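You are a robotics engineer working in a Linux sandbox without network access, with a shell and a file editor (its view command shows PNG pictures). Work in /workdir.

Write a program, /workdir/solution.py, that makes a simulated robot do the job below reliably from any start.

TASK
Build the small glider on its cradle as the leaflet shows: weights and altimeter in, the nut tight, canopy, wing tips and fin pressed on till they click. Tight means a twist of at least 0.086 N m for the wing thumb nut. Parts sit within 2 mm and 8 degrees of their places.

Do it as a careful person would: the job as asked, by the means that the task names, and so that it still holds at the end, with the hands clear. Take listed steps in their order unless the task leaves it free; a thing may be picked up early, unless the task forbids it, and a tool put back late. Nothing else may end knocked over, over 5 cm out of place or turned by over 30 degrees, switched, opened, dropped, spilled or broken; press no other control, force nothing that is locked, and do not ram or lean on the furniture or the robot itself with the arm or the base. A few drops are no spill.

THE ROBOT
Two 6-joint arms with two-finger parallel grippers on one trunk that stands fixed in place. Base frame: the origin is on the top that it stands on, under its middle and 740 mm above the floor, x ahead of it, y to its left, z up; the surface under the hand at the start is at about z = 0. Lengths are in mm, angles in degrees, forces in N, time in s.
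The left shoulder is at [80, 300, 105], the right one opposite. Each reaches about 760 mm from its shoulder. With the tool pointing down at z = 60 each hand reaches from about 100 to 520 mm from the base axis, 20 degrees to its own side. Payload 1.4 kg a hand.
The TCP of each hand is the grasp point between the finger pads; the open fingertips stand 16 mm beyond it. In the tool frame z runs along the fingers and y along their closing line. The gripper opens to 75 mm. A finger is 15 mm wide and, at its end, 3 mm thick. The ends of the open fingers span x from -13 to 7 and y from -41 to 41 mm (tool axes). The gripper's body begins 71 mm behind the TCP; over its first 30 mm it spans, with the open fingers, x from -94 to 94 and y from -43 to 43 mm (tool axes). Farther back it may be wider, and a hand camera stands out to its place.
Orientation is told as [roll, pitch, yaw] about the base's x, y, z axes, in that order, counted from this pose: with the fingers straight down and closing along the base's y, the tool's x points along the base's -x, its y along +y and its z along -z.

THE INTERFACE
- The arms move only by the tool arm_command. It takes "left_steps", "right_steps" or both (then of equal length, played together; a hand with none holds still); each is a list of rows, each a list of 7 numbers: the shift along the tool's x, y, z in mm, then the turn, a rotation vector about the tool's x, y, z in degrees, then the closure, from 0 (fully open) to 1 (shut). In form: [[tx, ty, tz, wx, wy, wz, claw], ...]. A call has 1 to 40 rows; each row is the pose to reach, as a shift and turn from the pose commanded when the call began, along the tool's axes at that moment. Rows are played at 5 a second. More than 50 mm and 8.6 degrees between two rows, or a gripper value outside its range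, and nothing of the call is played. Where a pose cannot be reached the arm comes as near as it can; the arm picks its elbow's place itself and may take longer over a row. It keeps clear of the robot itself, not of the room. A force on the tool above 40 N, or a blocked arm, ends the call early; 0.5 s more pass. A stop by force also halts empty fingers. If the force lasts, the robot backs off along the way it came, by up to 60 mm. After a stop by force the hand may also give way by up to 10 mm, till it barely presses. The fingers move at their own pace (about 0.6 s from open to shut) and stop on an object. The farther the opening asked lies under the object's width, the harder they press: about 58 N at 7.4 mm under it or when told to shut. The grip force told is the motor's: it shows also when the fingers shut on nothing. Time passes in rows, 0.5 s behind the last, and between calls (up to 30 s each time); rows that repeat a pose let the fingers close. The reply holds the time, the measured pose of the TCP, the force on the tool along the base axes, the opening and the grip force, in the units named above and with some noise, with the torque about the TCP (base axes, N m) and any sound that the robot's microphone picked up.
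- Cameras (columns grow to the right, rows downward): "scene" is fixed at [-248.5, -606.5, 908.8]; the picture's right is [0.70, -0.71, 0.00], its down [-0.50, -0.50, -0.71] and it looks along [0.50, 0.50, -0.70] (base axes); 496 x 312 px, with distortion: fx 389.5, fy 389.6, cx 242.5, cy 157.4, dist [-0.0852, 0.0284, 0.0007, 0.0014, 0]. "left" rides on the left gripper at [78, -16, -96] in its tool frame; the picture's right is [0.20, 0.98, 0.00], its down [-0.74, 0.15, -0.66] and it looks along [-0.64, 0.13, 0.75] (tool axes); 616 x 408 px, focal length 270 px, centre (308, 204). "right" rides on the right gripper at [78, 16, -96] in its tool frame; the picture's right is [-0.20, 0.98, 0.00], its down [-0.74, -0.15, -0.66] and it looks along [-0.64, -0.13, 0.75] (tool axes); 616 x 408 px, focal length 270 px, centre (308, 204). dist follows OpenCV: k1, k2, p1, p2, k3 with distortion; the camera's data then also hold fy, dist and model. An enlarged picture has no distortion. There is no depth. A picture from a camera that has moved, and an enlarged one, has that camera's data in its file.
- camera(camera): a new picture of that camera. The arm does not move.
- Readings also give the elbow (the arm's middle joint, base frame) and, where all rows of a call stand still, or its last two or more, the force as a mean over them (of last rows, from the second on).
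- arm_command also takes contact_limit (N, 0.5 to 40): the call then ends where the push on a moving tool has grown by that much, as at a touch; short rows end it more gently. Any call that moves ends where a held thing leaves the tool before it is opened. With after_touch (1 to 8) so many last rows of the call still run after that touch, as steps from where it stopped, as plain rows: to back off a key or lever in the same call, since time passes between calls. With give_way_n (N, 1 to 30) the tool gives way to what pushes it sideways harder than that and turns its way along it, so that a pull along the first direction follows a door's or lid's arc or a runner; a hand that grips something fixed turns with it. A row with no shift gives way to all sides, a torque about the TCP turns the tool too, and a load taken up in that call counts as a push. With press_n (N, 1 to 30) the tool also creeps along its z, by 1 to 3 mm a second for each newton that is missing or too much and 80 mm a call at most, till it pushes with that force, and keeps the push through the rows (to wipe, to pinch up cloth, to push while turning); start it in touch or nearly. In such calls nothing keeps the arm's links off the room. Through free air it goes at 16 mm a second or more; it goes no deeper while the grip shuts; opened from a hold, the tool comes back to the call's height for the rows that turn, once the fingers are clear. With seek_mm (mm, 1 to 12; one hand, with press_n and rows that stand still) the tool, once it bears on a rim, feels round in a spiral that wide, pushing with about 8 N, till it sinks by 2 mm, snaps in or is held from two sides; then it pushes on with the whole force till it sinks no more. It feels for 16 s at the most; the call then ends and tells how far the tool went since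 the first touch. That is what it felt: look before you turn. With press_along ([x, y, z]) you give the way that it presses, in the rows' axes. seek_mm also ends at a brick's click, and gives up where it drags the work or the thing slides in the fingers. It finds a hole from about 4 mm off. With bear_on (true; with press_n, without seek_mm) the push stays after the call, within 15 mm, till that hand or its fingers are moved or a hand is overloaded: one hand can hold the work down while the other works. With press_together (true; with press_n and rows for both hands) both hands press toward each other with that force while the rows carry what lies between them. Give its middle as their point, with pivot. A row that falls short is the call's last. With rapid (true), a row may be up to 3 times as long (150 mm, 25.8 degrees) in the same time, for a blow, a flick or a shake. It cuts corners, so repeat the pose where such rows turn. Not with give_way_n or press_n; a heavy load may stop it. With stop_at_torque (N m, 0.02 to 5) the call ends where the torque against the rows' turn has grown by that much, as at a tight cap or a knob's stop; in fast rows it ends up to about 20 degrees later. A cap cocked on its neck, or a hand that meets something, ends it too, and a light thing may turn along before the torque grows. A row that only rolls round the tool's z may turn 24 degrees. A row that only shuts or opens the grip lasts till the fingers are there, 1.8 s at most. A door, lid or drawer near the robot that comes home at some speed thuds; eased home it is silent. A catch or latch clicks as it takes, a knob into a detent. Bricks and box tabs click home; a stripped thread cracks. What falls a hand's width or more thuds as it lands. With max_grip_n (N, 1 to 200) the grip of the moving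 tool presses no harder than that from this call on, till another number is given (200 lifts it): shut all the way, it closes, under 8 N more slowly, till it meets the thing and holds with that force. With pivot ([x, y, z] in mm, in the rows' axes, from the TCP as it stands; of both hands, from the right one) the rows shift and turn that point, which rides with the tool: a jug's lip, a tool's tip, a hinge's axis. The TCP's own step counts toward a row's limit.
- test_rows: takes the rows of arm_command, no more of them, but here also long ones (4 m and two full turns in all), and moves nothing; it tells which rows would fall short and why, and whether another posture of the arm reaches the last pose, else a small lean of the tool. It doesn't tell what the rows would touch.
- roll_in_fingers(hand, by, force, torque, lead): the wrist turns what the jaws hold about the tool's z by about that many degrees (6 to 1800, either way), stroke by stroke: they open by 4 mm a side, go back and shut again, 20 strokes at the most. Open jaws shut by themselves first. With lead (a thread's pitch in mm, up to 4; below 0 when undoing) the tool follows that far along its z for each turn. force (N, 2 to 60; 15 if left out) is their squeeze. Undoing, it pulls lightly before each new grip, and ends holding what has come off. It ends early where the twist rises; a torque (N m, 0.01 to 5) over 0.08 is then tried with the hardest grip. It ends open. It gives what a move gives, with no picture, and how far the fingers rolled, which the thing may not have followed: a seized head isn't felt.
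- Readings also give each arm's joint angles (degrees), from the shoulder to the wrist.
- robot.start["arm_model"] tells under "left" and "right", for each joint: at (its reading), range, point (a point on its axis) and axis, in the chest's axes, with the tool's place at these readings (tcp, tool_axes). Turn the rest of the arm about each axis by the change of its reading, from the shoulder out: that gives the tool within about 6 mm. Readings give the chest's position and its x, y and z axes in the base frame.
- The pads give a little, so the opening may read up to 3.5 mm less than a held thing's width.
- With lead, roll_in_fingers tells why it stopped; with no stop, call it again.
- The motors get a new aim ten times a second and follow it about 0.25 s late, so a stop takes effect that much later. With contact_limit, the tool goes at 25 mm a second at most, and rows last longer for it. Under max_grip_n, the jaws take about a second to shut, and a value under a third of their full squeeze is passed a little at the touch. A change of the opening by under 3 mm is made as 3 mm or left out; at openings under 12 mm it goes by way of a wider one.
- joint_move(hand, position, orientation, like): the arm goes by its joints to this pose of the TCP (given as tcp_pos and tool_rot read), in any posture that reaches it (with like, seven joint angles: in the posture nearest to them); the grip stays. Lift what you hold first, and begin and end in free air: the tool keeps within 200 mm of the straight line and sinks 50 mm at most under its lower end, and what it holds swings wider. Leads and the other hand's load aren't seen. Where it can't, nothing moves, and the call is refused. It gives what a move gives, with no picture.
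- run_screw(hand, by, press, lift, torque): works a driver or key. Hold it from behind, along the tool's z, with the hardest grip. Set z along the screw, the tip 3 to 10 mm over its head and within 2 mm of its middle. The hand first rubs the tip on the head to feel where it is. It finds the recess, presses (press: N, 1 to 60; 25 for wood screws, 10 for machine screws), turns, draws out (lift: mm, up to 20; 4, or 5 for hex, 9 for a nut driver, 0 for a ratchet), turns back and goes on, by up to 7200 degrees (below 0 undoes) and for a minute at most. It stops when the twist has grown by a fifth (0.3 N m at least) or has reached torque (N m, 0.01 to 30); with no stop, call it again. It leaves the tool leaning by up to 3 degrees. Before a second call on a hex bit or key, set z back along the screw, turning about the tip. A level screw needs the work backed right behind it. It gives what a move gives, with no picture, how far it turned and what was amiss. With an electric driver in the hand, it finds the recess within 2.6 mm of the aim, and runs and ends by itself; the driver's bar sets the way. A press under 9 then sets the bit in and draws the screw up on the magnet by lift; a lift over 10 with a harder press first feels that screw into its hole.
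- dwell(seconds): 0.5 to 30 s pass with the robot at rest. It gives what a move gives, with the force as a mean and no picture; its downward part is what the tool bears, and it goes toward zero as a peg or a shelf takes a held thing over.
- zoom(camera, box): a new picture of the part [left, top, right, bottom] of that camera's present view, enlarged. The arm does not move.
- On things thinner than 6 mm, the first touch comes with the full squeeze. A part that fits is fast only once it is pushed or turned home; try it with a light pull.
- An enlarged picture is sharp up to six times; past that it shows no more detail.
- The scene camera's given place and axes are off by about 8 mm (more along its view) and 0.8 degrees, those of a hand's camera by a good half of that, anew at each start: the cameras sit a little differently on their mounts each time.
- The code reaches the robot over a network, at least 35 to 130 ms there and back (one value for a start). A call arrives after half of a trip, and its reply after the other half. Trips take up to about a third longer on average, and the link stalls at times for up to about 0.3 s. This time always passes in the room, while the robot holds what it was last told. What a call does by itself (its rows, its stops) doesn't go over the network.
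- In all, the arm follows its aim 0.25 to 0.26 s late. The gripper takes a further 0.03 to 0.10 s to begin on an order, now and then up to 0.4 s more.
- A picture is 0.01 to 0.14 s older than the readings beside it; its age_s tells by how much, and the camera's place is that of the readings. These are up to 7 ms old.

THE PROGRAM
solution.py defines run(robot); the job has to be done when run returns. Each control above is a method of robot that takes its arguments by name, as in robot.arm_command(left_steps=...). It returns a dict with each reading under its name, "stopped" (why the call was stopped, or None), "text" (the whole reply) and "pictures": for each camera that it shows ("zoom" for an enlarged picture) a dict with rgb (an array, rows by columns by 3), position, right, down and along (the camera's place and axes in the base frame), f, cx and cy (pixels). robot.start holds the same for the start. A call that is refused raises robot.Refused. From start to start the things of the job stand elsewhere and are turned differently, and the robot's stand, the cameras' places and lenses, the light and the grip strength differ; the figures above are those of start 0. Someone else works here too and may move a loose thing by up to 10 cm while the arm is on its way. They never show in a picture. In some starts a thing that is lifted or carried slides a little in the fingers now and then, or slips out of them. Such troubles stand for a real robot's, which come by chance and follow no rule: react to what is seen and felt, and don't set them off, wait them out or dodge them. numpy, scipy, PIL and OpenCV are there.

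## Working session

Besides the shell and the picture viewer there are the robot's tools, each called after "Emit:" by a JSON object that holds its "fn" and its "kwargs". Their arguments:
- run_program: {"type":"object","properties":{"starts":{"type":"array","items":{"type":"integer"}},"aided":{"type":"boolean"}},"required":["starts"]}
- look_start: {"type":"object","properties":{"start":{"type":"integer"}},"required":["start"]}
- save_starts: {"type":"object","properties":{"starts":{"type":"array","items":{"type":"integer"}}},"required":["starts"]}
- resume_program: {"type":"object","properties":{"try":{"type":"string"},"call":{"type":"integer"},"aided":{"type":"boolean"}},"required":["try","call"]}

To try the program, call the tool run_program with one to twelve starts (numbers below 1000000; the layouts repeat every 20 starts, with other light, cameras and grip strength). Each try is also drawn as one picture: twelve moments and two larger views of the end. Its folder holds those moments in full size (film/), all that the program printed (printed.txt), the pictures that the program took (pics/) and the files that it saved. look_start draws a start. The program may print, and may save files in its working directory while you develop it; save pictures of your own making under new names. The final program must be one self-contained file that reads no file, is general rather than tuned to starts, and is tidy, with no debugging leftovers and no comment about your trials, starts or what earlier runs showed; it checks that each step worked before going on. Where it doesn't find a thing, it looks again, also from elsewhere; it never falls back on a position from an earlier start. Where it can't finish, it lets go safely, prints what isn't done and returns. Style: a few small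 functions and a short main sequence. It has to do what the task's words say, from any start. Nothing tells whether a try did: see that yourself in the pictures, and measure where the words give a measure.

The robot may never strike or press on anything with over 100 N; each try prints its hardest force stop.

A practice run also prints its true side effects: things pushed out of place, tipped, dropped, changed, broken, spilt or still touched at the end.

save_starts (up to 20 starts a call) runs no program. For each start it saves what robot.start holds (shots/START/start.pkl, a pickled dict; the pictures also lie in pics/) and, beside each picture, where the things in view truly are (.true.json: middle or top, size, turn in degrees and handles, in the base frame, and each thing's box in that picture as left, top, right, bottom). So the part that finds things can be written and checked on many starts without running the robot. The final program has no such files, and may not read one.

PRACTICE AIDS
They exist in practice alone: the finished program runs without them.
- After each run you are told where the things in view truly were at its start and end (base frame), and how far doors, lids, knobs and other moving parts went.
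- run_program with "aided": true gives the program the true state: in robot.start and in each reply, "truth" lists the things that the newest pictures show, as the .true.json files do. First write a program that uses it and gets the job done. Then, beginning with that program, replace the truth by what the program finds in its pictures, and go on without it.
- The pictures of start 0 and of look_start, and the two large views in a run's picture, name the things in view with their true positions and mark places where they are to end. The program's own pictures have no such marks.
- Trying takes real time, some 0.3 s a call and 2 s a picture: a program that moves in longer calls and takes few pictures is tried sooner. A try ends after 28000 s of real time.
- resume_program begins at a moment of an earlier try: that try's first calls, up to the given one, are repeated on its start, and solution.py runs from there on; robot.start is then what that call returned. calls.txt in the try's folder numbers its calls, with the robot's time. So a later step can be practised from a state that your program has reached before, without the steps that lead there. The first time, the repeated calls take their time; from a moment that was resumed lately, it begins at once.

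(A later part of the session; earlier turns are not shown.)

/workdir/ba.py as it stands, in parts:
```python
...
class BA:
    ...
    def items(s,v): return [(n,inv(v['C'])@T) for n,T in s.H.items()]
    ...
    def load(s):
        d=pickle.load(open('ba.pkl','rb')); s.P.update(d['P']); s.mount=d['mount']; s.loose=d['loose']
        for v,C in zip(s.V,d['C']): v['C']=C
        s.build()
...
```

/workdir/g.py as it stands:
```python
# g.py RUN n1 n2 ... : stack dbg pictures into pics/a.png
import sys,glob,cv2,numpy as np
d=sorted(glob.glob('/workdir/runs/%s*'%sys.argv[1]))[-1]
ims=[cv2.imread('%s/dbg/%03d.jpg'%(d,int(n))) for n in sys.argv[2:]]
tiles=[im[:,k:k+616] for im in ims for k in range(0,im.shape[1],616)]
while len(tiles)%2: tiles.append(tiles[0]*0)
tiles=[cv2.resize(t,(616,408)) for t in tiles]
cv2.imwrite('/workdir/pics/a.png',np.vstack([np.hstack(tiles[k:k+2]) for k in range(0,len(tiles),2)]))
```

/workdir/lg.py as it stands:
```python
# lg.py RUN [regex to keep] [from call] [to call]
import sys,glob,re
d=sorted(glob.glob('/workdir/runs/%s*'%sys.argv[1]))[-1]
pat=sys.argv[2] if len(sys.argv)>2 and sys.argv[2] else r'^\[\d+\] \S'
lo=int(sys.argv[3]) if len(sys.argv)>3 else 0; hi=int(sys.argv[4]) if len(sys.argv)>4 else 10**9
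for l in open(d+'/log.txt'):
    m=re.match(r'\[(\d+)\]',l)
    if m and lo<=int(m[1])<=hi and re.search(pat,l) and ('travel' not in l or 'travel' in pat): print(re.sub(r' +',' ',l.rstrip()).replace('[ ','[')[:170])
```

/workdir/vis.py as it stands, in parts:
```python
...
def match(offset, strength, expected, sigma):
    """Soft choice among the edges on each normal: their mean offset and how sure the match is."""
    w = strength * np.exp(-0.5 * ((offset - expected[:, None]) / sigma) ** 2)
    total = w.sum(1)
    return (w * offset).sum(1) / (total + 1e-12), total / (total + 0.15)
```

View /workdir/runs/033_start21/film.png

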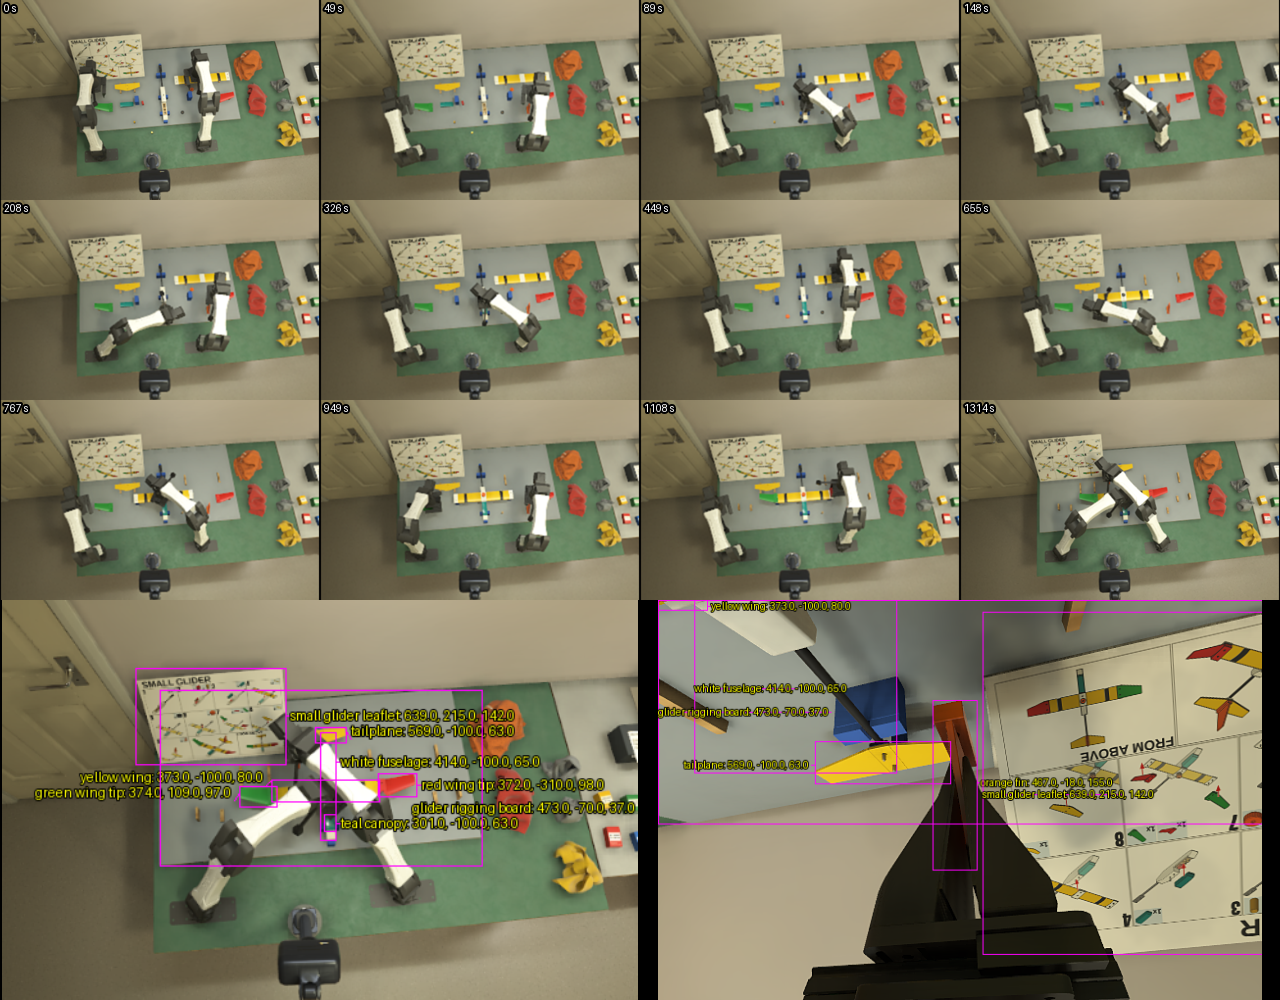

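```bash
cd /workdir; python lg.py 033_start21 '.' 95 175 | cut -c1-150
```

```text
[95] hover 4 [0.84 0.43 -0.03 -0.01 -0.19 -0.02] above -1.9 lead [-0.04 -0.35 -0.4 0.15 0.01 0.02]
[97] look #29 r trust 0.88 [-1.2 -0.1 -0.4 -0.1 0.2 0.4]
[97] hover 0 [2.35 0.88 -0.04 0.77 -0.78 -0.06] above 3.7 lead [-0.04 -0.35 -0.4 0.15 0.01 0.02]
[98] hover 1 [-0.16 0.08 -0.03 -0.07 0.01 -0.01] above -2.3 lead [-0.02 -0.42 -0.45 0.19 0.02 0.04]
[98] dip above 11.7 [-0.7 -1.4 -11.7 -1.5 0.8 -0. ] [0.2 0.9 0.5] [-0.01 -0.52 -0.52 0.26 0.03 0.06]
[99] dip above 10.7 [-0.8 -1.7 -10.7 -1.4 0.7 -0.1] [-1.3 -1.6 -1.2] [-0.02 0.79 -0.29 0.17 0.02 0.14]
[100] dip above 2.5 [-0.2 -0.6 -2.5 -0.3 0. -0.1] [-1. -0.4 0.2] [0. 0.95 -0.13 -0.02 0.14 0.11]
[101] dip above -0.0 [0.1 -0.5 0. -0.1 -0.1 -0. ] [-1.3 -3.4 0.2] [-0.05 1. -0.23 0.1 0.09 0.06]
[102] gap 10.6 12
[104] look #30 r trust 0.86 [-0.1 0.1 0.3 0.2 -0.1 0. ] altim:0.69/35
[104] grip [-0.44 -0.17 -1.44 -0.39 -0.4 -0.34] True
[105] CHECKPOINT p1_0
[105] seat [(np.float64(0.0), 0)]
[108] look #31 r trust 0.93 [-0.4 1.1 0.1 -0. 0.3 0.1] rear :1.00/47 grip [0.1 0. 0.2 -0.3 0.3 -0. ]
[108] hover 0 [2.94 0.38 -0.13 3.43 -5.6 0.11] above 19.1 lead [-0.02 0.58 -0.45 0.19 0.02 0.04]
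[109] hover 1 [-0.69 -0.37 -0.02 0.24 -0.71 -0.07] above -3.3 lead [0.04 -0.02 -0.04 -0.14 0.12 0.13]
[110] hover 2 [-0.67 0.78 -0.02 -0.01 0.18 0.19] above -3.3 lead [0.1 -0.2 -0.11 -0.07 0.08 0.11]
[111] hover 3 [0.13 0.48 -0.02 -0.03 -0.02 0.1 ] above -2.8 lead [0.13 -0.36 -0.16 -0.06 0.09 0.11]
[113] look #32 r trust 0.90 [-0. -0.3 0.4 0. -0. -0.1] rear :0.98/53 grip [0. 0. -0. -0.3 0.1 -0. ]
[113] hover 0 [0.35 0.96 -0.02 -0.11 -0.28 0.14] above -2.3 lead [0.13 -0.36 -0.16 -0.06 0.09 0.11]
[114] hover 1 [-0.53 0.26 -0.02 -0.09 0.25 0.11] above -2.4 lead [0.15 -0.43 -0.24 0.04 0.06 0.08]
[116] look #33 r trust 0.90 [0.5 -0.5 0.1 -0.1 0. -0. ] rear :1.00/53 grip [0.1 0. 0. -0.2 0.1 -0. ]
[116] hover 0 [-0.96 0.77 -0.02 -0.13 0. 0.12] above -2.2 lead [0.15 -0.43 -0.24 0.04 0.06 0.08]
[117] hover 1 [0.48 -0.22 -0.02 0.02 0.17 0.01] above -1.8 lead [0.09 -0.47 -0.32 0.09 0.01 0.02]
[119] look #34 r trust 0.92 [0.2 -0.4 -0.2 0. 0. -0.1] rear :1.00/54 grip [0. 0. -0. -0.1 -0. -0. ]
[119] hover 0 [0.3 0.09 -0.02 -0.08 0.13 0.1 ] above -1.9 lead [0.09 -0.47 -0.32 0.09 0.01 0.02]
[119] dip above 8.1 [-0.3 -0.5 -8.1 -0.7 1. 0.1] [0. -0.3 -2. ] [0. -0.53 -0.43 0.18 -0.06 -0.07]
[120] dip above 6.1 [0.1 -0.1 -6.1 -0.5 0.6 0.1] [-1. -0.5 -1.3] [0.01 0.63 -0.44 0.15 -0.05 -0.08]
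[121] dip above -0.2 [0.8 1.2 0.2 0.3 -0.5 0.2] [-1.7 -1.8 -1.2] [0.12 0.56 -0.53 0.16 -0.01 -0.01]
[121] sink above 7.8 push 0.0 [0.8 1.2 -7.8 0.3 -0.5 0.2] [-1.7 -1.8 -1.2] [0.12 0.56 -0.53 0.16 -0.01 -0.01]
[122] sink above 1.5 push 0.0 [-0.1 -0. -1.5 0.1 -0.1 -0.1] [0. 1. 0.8] [0.11 0.4 -0. -0.22 0.03 0.1 ]
[123] sink above 1.2 push 0.0 [0.4 0.3 -1.2 0.3 -0.2 -0.3] [0.2 -0.2 0.8] [0.01 0.35 0.15 -0.5 -0.1 0.19]
[124] sink above 0.6 push 2.5 [-0.1 0.6 -0.6 0.2 -0.2 -0.3] [-0.4 -0.1 2.4] [0.15 0.82 0.4 -0.93 0.22 0.44]
[126] look #35 r trust 0.92 [-1.1 0.9 0.8 0. 0. 0.2] grip [0. 0. 0. 0. 0. 0.]
[126] insert [-0.97 0.24 6.41 -0.1 0.25 0.54]
[126] CHECKPOINT in1
[131] look #36 r trust 0.93 [1.1 -0.1 -1. 0.1 -0.2 -0.1]
[131] CHECKPOINT p1_1
[131] seated [-0.15 0.16 1.15 -0.11 -0.68 -0.29]
[131] CHECKPOINT p1_2
[131] plan altimeter 2.2 0.3 1.0 0.9 0.1 0
[136] look #37 l trust 0.92 [-0.1 -0.3 -2.9 -0.7 1. -0.1]
[136] hover 0 [1.38 -3.61 -0.05 -3.12 -4.17 -2.76] above 21.0 lead [0. 0. 0. 0. 0. 0.]
[137] hover 1 [-0.54 0.36 -0.02 0.45 -0.17 -0.47] above -0.4 lead [-0.06 -0.03 0.1 -0.01 -0.14 0.17]
[139] look #38 l trust 0.92 [-0.1 -0.2 -0.7 -0.1 0.1 0. ]
[139] hover 0 [0.01 -0.32 -0.03 -0.26 -0.67 -1.41] above 5.7 lead [-0.06 -0.03 0.1 -0.01 -0.14 0.17]
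[140] hover 1 [0.34 -0.44 -0.02 -0.22 -0.06 0.07] above -0.4 lead [-0.05 -0.03 0.11 -0.1 -0.11 0.14]
[140] dip above 12.8 [-0.6 1.2 -12.8 1.5 1. 0.1] [-1.5 1.1 0.3] [-0.03 -0.03 0.12 -0.23 -0.07 0.11]
[141] dip above 4.8 [-0.3 1.2 -4.8 0.6 0.5 0.1] [0.4 0.7 0.5] [0.02 0.6 0.14 0. -0.07 0.14]
[142] dip above 0.6 [0.6 1.1 -0.6 0. 0.1 0.2] [0.1 0.2 -0.1] [0.13 0.67 0.13 -0. -0.08 0.15]
[143] gap 10.8 11.4
[145] look #39 l trust 0.91 [0.1 0.4 0.4 -0. -0. 0. ] altim:0.56/77
[145] grip [-0.01 -0.21 0.76 0.43 -0.68 0.58] True
[146] CHECKPOINT p2_0
[146] seat [(np.float64(0.6), 0)]
[149] look #40 l trust 0.93 [-0.5 0.3 0. 0.1 -0.2 -0.2] altim:0.84/83 grip [-0.1 -0.1 0. 0.1 -0.1 0.2]
[149] hover 0 [1.51 -0.34 -0.02 -3.55 -1.5 0. ] above 25.5 lead [-0.05 0.67 0.11 -0.1 -0.11 0.14]
[150] hover 1 [1.22 0.29 -0. -0.48 -0.08 -0. ] above -0.7 lead [0.04 0.46 0.42 -0.46 -0.06 0.22]
[151] hover 2 [-0.28 -0.34 -0. 0.12 0.05 0.16] above -6.3 lead [0.01 0.25 0.24 -0.29 -0.08 0.13]
[152] hover 3 [1.37 -1.14 -0. -0.09 -0.05 0.22] above -6.7 lead [0.05 0.07 0.01 -0.24 -0.09 0.08]
[153] hover 4 [0.54 -0.41 -0. -0.11 -0.13 0.15] above -4.4 lead [0.05 -0.12 -0.02 -0.28 -0.14 0.02]
[154] hover 5 [-0.06 0.26 -0. 0.09 0.04 0.03] above -3.2 lead [0.05 -0.25 -0.05 -0.22 -0.14 0. ]
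[157] look #41 l trust 0.94 [-0.2 -0. -0.7 -0. 0.1 -0.1] altim:0.71/71 grip [-0. -0.1 0.1 0.1 0. 0. ]
[157] hover 0 [-0.41 -0.22 -0. -0.25 0.01 -0.05] above -3.0 lead [0.07 -0.37 -0.05 -0.26 -0.08 0.02]
[158] hover 1 [0.15 0.08 -0. -0.09 -0.08 0.14] above -2.8 lead [0.07 -0.52 -0.01 -0.3 -0.11 -0.04]
[160] look #42 l trust 0.94 [-0.3 -0.2 -0.1 -0. 0. 0. ] altim:0.69/71 grip [-0. -0. 0.1 0.1 0. 0.1]
[160] hover 0 [0.47 0.25 -0. -0.22 -0. 0.17] above -3.2 lead [0.07 -0.52 -0.01 -0.3 -0.11 -0.04]
[161] hover 1 [-1.69 0.9 -0. 0.47 0.1 -0.09] above -1.6 lead [-0.01 -0.55 -0.1 -0.04 -0.14 -0.08]
[162] hover 2 [0.06 -1.51 -0. -0.26 0.04 -0.04] above -1.4 lead [-0.01 -0.58 -0.16 -0.11 -0.09 -0.07]
[163] hover 3 [0.37 -0.63 -0. -0.06 0.02 -0.16] above -0.1 lead [0.01 -0.57 -0.17 -0.17 -0.06 0.01]
[164] hover 4 [-0.15 1.89 -0. 0.45 0.05 0.1 ] above 0.0 lead [0.01 -0.54 -0.22 0.05 -0.11 -0.01]
[165] hover 5 [0.08 -1.59 -0. -0.16 -0.18 -0.16] above -0.6 lead [-0.02 -0.53 -0.23 -0.07 -0.15 0.02]
[168] look #43 l trust 0.92 [-0.2 -0.1 0.4 0. -0.1 -0.1] altim:0.81/73 grip [-0. 0. 0. 0.7 0. 0.4]
[168] hover 0 [0.57 0.25 -0. -0.84 0.14 0.1 ] above 0.7 lead [0.02 -0.51 -0.26 -0.04 -0.11 0.09]
[168] dip above 10.8 [0.4 1. -10.8 0.1 0.5 0.1] [-0.5 -0.6 0.5] [0.08 -0.47 -0.29 0.01 -0.04 0.2 ]
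[169] dip above 9.3 [0.5 -0.1 -9.3 -0.2 0.4 0.2] [-0.1 1.5 0. ] [0.04 0.87 -0.53 0.03 -0.08 0.09]
[170] dip above 1.4 [0.3 0.1 -1.4 -0.9 0.1 0.2] [-1. 0.6 0.6] [0.04 0.95 -0.47 0.22 -0.07 0.08]
[171] dip above -1.7 [0.2 -0.2 1.7 -1.6 -0.1 0. ] [-0.4 1.4 0.1] [0.06 0.39 0.2 -0.42 0.06 0.25]
[171] sink above 6.3 push 0.0 [0.2 -0.2 -6.3 -1.6 -0.1 0. ] [-0.4 1.4 0.1] [0.06 0.39 0.2 -0.42 0.06 0.25]
[172] sink above -3.3 push 0.0 [-1.1 0.3 3.3 -0.7 -0.1 -0. ] [0.8 -1.6 -1.1] [-0.04 -0.59 0.59 -0.62 0.06 0.04]
[174] look #44 l trust 0.94 [-0.5 -0.5 -0.6 0.1 0. -0.1] altim:0.93/22 grip [-0. 0.1 -0. 0.2 0.1 0.1]
[174] insert [-0.01 -0.29 1.13 0.84 0. -0.14]
[174] CHECKPOINT in2
```

```bash
cd /workdir; python lg.py 033_start21 'CHECK|SETB|plan' | awk '{printf "%s %s %s | ", $1,$2,$3}' ; echo; python - <<'E'
import re
t={}
for l in open('/workdir/runs/033_start21/calls.txt'):
    p=l.split()
    if p[0].isdigit(): t[int(p[0])]=(float(p[1]),p[3])
last=0
for l in open('/workdir/runs/033_start21/log.txt'):
    m=re.match(r'\[(\d+)\] CHECKPOINT (\S+)',l)
    if m: n=int(m[1]); print(m[2],n,round(t[n][0]-last),end=' | '); last=t[n][0]
import collections
c=collections.Counter(); d=collections.Counter()
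for n in t:
    if n-1 in t: c[t[n][1]]+=1; d[t[n][1]]+=t[n][0]-t[n-1][0]
print(c,d)
E
```

```text
[20] CHECKPOINT ready | [46] CHECKPOINT survey | [46] plan front | [59] CHECKPOINT p0_0 | [83] CHECKPOINT in0 | [88] CHECKPOINT p0_1 | [88] CHECKPOINT p0_2 | [88] plan rear | [105] CHECKPOINT p1_0 | [126] CHECKPOINT in1 | [131] CHECKPOINT p1_1 | [131] CHECKPOINT p1_2 | [131] plan altimeter | [146] CHECKPOINT p2_0 | [174] CHECKPOINT in2 | [179] CHECKPOINT p2_1 | [179] CHECKPOINT p2_2 | [179] plan canopy | [190] SETBACK canopy | [200] plan canopy | [221] CHECKPOINT p3_1 | [254] CHECKPOINT in3 | [264] CHECKPOINT p3_2 | [264] CHECKPOINT p3_3 | [264] plan nut | [276] CHECKPOINT p6_0x | [289] CHECKPOINT p6_1x | [289] plan wing | [307] CHECKPOINT p4_0 | [379] CHECKPOINT in4 | [384] CHECKPOINT p4_1 | [384] CHECKPOINT p4_2 | [384] plan washer | [397] CHECKPOINT p5_0 | [418] CHECKPOINT in5 | [423] CHECKPOINT p5_1 | [423] CHECKPOINT p5_2 | [423] plan nut | [426] SETBACK nut | [440] plan nut | [456] CHECKPOINT p6_1 | [471] CHECKPOINT in6 | [476] CHECKPOINT p6_2 | [595] CHECKPOINT p6_3 | [595] plan green | [608] CHECKPOINT p7_0 | [624] CHECKPOINT in7 | [633] CHECKPOINT p7_1 | [633] CHECKPOINT p7_2 | [633] plan red | [647] CHECKPOINT p8_0 | [669] CHECKPOINT in8 | [680] SETBACK red | [704] CHECKPOINT in8 | [715] SETBACK red | [732] CHECKPOINT in8 | [748] CHECKPOINT p8_3 | [748] CHECKPOINT p8_4 | [748] plan tailplane | [769] CHECKPOINT p9_0 | [807] CHECKPOINT in9 | [815] CHECKPOINT p9_1 | [815] CHECKPOINT p9_2 | [815] plan fin | [828] CHECKPOINT p10_0 | [831] SETBACK fin | [834] SETBACK fin | [837] SETBACK fin | [840] SETBACK fin | [843] SETBACK fin | [846] SETBACK fin | 
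ready 20 23 | survey 46 28 | p0_0 59 18 | in0 83 37 | p0_1 88 7 | p0_2 88 0 | p1_0 105 26 | in1 126 26 | p1_1 131 7 | p1_2 131 0 | p2_0 146 24 | in2 174 42 | p2_1 179 7 | p2_2 179 0 | p3_1 221 73 | in3 254 56 | p3_2 264 14 | p3_3 264 0 | p6_0x 276 17 | p6_1x 289 24 | p4_0 307 29 | in4 379 106 | p4_1 384 7 | p4_2 384 0 | p5_0 397 18 | in5 418 34 | p5_1 423 7 | p5_2 423 0 | p6_1 456 45 | in6 471 18 | p6_2 476 7 | p6_3 595 236 | p7_0 608 20 | in7 624 17 | p7_1 633 13 | p7_2 633 0 | p8_0 647 21 | in8 669 31 | in8 704 47 | in8 732 35 | p8_3 748 23 | p8_4 748 0 | p9_0 769 34 | in9 807 61 | p9_1 815 13 | p9_2 815 0 | p10_0 828 22 | Counter({'arm_command': 565, 'camera': 141, 'zoom': 133, 'joint_move': 10}) Counter({'arm_command': 1275.7000000000003, 'zoom': 17.49999999999984, 'camera': 9.999999999999684, 'joint_move': 9.200000000000298})
```

```bash
cd /workdir; python - <<'E'
import json,glob
f=sorted(glob.glob('shots/0/pics/*scene*.true.json')+glob.glob('shots/0/*scene*.true.json'))[0]
d=json.load(open(f))
for t in (d if isinstance(d,list) else d.get('things',d)): print({k:v for k,v in t.items() if k!='box'})
E
python lg.py 033_start21 'insert|sink|dip|look' 307 380 | cut -c1-130; python g.py 033_start21 39 40 43
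```

```text
{'name': 'brass nose weight', 'centre': [149.0, -9.0, 13.0], 'size': [12.0, 12.0, 26.0], 'yaw': 120.0, 'tilt': 0, 'foot_top_z': [0.0, 26.0]}
{'name': 'brass nose weight', 'centre': [352.0, 239.0, 22.0], 'size': [12.0, 12.0, 26.0], 'yaw': 31.0, 'tilt': 0, 'foot_top_z': [9.0, 35.0]}
{'name': 'altimeter', 'centre': [297.0, 216.0, 22.0], 'size': [12.0, 22.0, 26.0], 'yaw': 158.0, 'tilt': 0, 'foot_top_z': [9.0, 35.0]}
{'name': 'yellow wing', 'centre': [443.0, -315.0, 29.0], 'size': [360.0, 58.0, 11.0], 'yaw': -90.0, 'tilt': 0, 'foot_top_z': [23.0, 34.0]}
{'name': 'black wing washer', 'centre': [228.0, -160.0, 22.0], 'size': [22.0, 22.0, 5.0], 'yaw': -90.0, 'tilt': 0, 'foot_top_z': [19.0, 24.0]}
{'name': 'tailplane', 'centre': [423.0, 170.0, 25.0], 'size': [160.0, 48.0, 3.0], 'yaw': -90.0, 'tilt': 0, 'foot_top_z': [23.0, 26.0]}
{'name': 'teal canopy', 'centre': [225.0, 24.0, 20.0], 'size': [28.0, 81.0, 22.0], 'yaw': 65.0, 'tilt': 0, 'foot_top_z': [9.0, 31.0]}
{'name': 'wing thumb nut', 'centre': [347.0, -355.0, 16.0], 'size': [24.0, 24.0, 13.0], 'yaw': 64.0, 'tilt': 0, 'foot_top_z': [9.0, 22.0]}
{'name': 'green wing tip', 'centre': [298.0, 322.0, 38.0], 'size': [106.0, 56.0, 38.0], 'yaw': -90.0, 'tilt': 0, 'foot_top_z': [19.0, 57.0]}
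{'name': 'red wing tip', 'centre': [298.0, -437.0, 38.0], 'size': [106.0, 56.0, 38.0], 'yaw': -90.0, 'tilt': 0, 'foot_top_z': [19.0, 57.0]}
{'name': 'orange fin', 'centre': [231.0, -320.0, 53.0], 'size': [13.0, 53.0, 68.0], 'yaw': -90.0, 'tilt': 0, 'foot_top_z': [19.0, 87.0]}
{'name': 'small glider leaflet', 'centre': [589.0, 265.0, 142.0], 'size': [420.0, 193.0, 265.0], 'yaw': -90.0, 'tilt': 0, 'foot_top_z': [9.0, 274.0]}
{'name': 'white fuselage', 'centre': [363.0, -50.0, 65.0], 'size': [28.0, 360.0, 61.0], 'yaw': -90.0, 'tilt': 0, 'foot_top_z': [34.0, 95.0]}
{'name': 'glider rigging board', 'centre': [423.0, -20.0, 37.0], 'size': [1000.0, 530.0, 74.0], 'yaw': -90.0, 'tilt': 0, 'foot_top_z': [0.0, 74.0]}
{'name': 'orange t-shirt', 'centre': [522.0, -640.0, 35.0], 'corners': [[413.0, -572.0, 4.0], [494.0, -740.0, 6.0], [624.0, -703.0, 7.0], [560.0, -555.0, 10.0]], 'top_z': 128.0, 'own_corners': [[441.0, -635.0, 2.0], [517.0, -617.0, 1.0], [538.0, -738.0, 1.0], [461.0, -567.0, 3.0]], 'lies_open': 0.17, 'neck': [614.0, -693.0, 2.0]}
{'name': 'red terry cloth', 'centre': [277.0, -647.0, 20.0], 'corners': [[157.0, -660.0, 8.0], [335.0, -699.0, 3.0], [381.0, -622.0, 3.0], [195.0, -580.0, 3.0]], 'top_z': 60.0, 'own_corners': [[267.0, -621.0, 3.0], [381.0, -622.0, 3.0], [390.0, -650.0, 3.0], [195.0, -580.0, 3.0]], 'lies_open': 0.26}
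[310] look #66 r trust 0.89 [-0.1 -0.9 -1.1 -0.1 0.1 -0. ] wing:0.90/601 grip [0.2 0.2 -0.2 -0.1 0. 0. ]
[316] look #67 r trust 0.89 [-0.4 1.3 0.4 0.1 0. 0.2] wing:0.88/604 grip [0.1 0. -0.2 -0. 0.1 0.1]
[320] look #68 r trust 0.90 [0.2 -0.1 0.1 0. -0.1 -0.1] wing:0.88/601 grip [0. 0. 0. -0.1 -0.1 -0.1]
[320] dip above 10.6 [0.1 0.4 -10.6 -0.8 0.8 -0.1] [-0.6 0.8 -0.9] [-0.06 -0.44 -0.16 -0.08 -0.02 -0.02]
[321] dip above 6.2 [-0.4 0.4 -6.2 -0.5 0.3 -0.1] [-0.7 -0.5 0.1] [0.02 0.62 -0.28 0.12 0.07 0.03]
[322] dip above -0.8 [0.3 0.8 0.8 0.3 -0.7 -0.1] [-0.8 -1. -1. ] [-0.04 0.45 -0.31 -0.01 0.01 0. ]
[322] sink above 17.2 push 0.0 [0.3 0.8 -17.2 0.3 -0.7 -0.1] [-0.8 -1. -1. ] [-0.04 0.45 -0.31 -0.01 0.01 0. ]
[323] sink above 7.4 push 0.0 [-0.2 -0.9 -7.4 0.2 -0.4 -0.1] [1.2 1.5 0.1] [-0.12 -0.22 0.12 -0.11 0.07 0.04]
[324] sink above 2.6 push 0.0 [-0.4 0.4 -2.6 0.1 -0.1 0.3] [0.7 0.5 4.6] [0.05 0.31 0.54 -0.68 -0. -0.22]
[325] sink above 2.3 push 0.0 [0.4 0.4 -2.3 0.2 0.3 0. ] [-1.6 -0.9 1.5] [-0.18 0.73 -0.05 -0.27 -0.33 -0.17]
[326] sink above 1.7 push 2.5 [0.4 0.2 -1.7 0. 0.2 0.1] [0.2 0.3 4. ] [-0.1 1.34 0.25 -0.37 -0.44 -0.22]
[327] sink above 1.3 push 5.0 [0.2 0.4 -1.3 0. 0.2 0.2] [-1. -1. 5.8] [-0.04 1.93 0.59 -0.5 -0.75 -0.28]
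[328] sink above 0.6 push 7.5 [0.3 0.5 -0.6 0.3 0.2 -0.1] [-3. -0.7 7.3] [-0.15 2.37 1.06 -0.85 -1.27 -0.08]
[330] look #69 r trust 0.89 [0. 0.1 2.1 -0.2 -0.2 0.1] wing:0.85/631 green:0.51/21 grip [-0. -0.2 -0.1 -0. 0.2 0.1]
[330] insert [-0.32 -0.03 2.51 -0.64 -0.33 -0.01]
[333] look #70 r trust 0.90 [0.3 -0.5 -1.6 0.1 0. -0.2] wing:0.88/600 grip [0. 0.2 0.1 0.1 -0.2 -0.1]
[340] look #71 r trust 0.90 [-0.7 0.7 -0.6 0.1 0.2 0.2] wing:0.86/602 grip [0. 0. -0. -0.1 0. 0. ]
[344] look #72 r trust 0.90 [0.3 -0.5 -0. -0. -0.1 -0.1] wing:0.88/601 grip [0. 0. -0. 0. -0. -0.]
[344] dip above 10.4 [-0.1 0.5 -10.4 -0.7 1. -0.1] [-0.6 -0.9 -1.9] [-0.13 -0.59 -0.17 -0.2 0.06 0.08]
[345] dip above 7.7 [0. 0.5 -7.7 -0.4 0.6 -0.1] [-0.7 -0.3 -0.1] [-0.17 0.71 -0.27 -0.14 0.02 0.09]
[346] dip above 2.1 [-1.1 1.1 -2.1 0.1 0.1 0. ] [-2.3 -1.6 0.1] [-0.03 1.12 -0.42 0.13 -0.04 0.11]
[347] dip above 2.0 [-0.9 0.8 -2. 0.3 -0.3 -0. ] [-2.5 -2.2 0.9] [-0.04 0.99 0.21 -0.46 0.07 0.14]
[348] dip above 1.9 [-1.2 0.9 -1.9 0.3 -0.3 0.1] [-1.7 -1.2 1.4] [0. 1.27 0.26 -0.45 0.06 0.08]
[349] sink above 19.8 push 0.0 [-1. 0.6 -19.8 0.3 -0.3 -0. ] [-2.1 -1.8 3.9] [-0.05 1.6 0.23 -0.43 0.07 0.13]
[350] sink above 20.2 push 0.0 [-0.5 -0.6 -20.2 0.1 0.2 0. ] [1.4 0.4 5.7] [-0.22 0.35 1.51 -1.64 -0.18 -0.11]
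[351] sink above 19.7 push 2.5 [-0.7 0. -19.7 0.1 0.4 -0.1] [-2.9 -2.9 1. ] [-0.19 1.17 0.51 -0.56 -0.62 -0.01]
[352] sink above 19.3 push 5.0 [-1.3 0.4 -19.3 0. 0.5 0.3] [-0.1 0.2 7.2] [-0.03 1.76 0.99 -0.76 -0.91 -0.27]
[354] look #73 r trust 0.89 [-0.3 0.2 1.6 -0.1 -0.1 0.1] wing:0.89/605 grip [-0.1 -0.1 0.1 0.1 0.1 0.1]
[354] insert [1.27 1.44 20.49 -0.24 -0.77 -0.42]
[357] look #74 r trust 0.88 [-0.2 0.5 -1. 0.1 0.1 0. ] wing:0.89/599 grip [0.1 0.1 -0.1 -0.1 -0.1 -0.1]
[363] look #75 r trust 0.90 [0.4 -0.5 -0.5 -0. 0.1 -0.1] wing:0.86/606 grip [0. -0. -0. 0.1 0. 0. ]
[369] look #76 r trust 0.90 [0. -0.1 -0. -0. 0. 0. ] wing:0.88/606 grip [-0. 0. 0. -0.1 -0. -0.1]
[369] dip above 11.5 [-0.2 -0.1 -11.5 -1. 0.9 -0.3] [1.7 0.6 0.3] [0.01 -0.4 0.04 -0.09 0.13 0.15]
[370] dip above 5.8 [-0.7 0.3 -5.8 -0.6 0.3 -0.1] [-2.3 -0.8 -0.8] [0.14 0.73 -0.25 0.22 0.2 0.15]
[371] dip above 0.9 [-0.2 -0.1 -0.9 0. -0.4 -0.2] [-0.5 0.2 0.7] [-0.03 0.73 -0.12 0.06 0.1 0.09]
[371] sink above 18.9 push 0.0 [-0.2 -0.1 -18.9 0. -0.4 -0.2] [-0.5 0.2 0.7] [-0.03 0.73 -0.12 0.06 0.1 0.09]
[372] sink above 10.1 push 0.0 [-0.4 -0.2 -10.1 0.2 -0.3 0.2] [0.7 1. -0.1] [0.02 -0.02 0.23 -0.17 0.12 -0.09]
[373] sink above 3.3 push 0.0 [-0.1 -0.2 -3.3 0.2 -0.3 0.3] [0.9 1.3 -0.2] [-0. 0.06 0.57 -0.58 0.1 -0.22]
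[374] sink above 2.7 push 0.0 [-0.3 0. -2.7 0.1 0.1 0. ] [2.3 1.6 3.4] [-0.05 0.47 0.57 -0.64 -0.05 0. ]
[375] sink above 1.5 push 2.5 [-0.4 0.3 -1.5 0.2 0.2 0.1] [-2.5 -1. 2.8] [-0.06 1.08 0.7 -0.6 -0.53 -0.13]
[376] sink above 1.0 push 5.0 [-0.2 -0.2 -1. 0.1 0.1 0.1] [-0.2 -0.1 6.5] [-0.07 1.63 1.08 -0.79 -0.72 -0.15]
[377] sink above 0.5 push 7.5 [0.1 -0.3 -0.5 0.4 0.1 0.1] [-2.3 -1.5 5.9] [-0.21 2.07 1.59 -1.18 -1.27 -0.29]
[379] look #77 r trust 0.91 [0.3 -0.1 2. -0. -0.1 0.1] wing:0.87/631 green:0.58/21 grip [-0.1 -0.2 -0. -0.1 0.2 0.1]
[379] insert [0.37 -0.48 2.42 -0.81 -0.18 -0.21]
```

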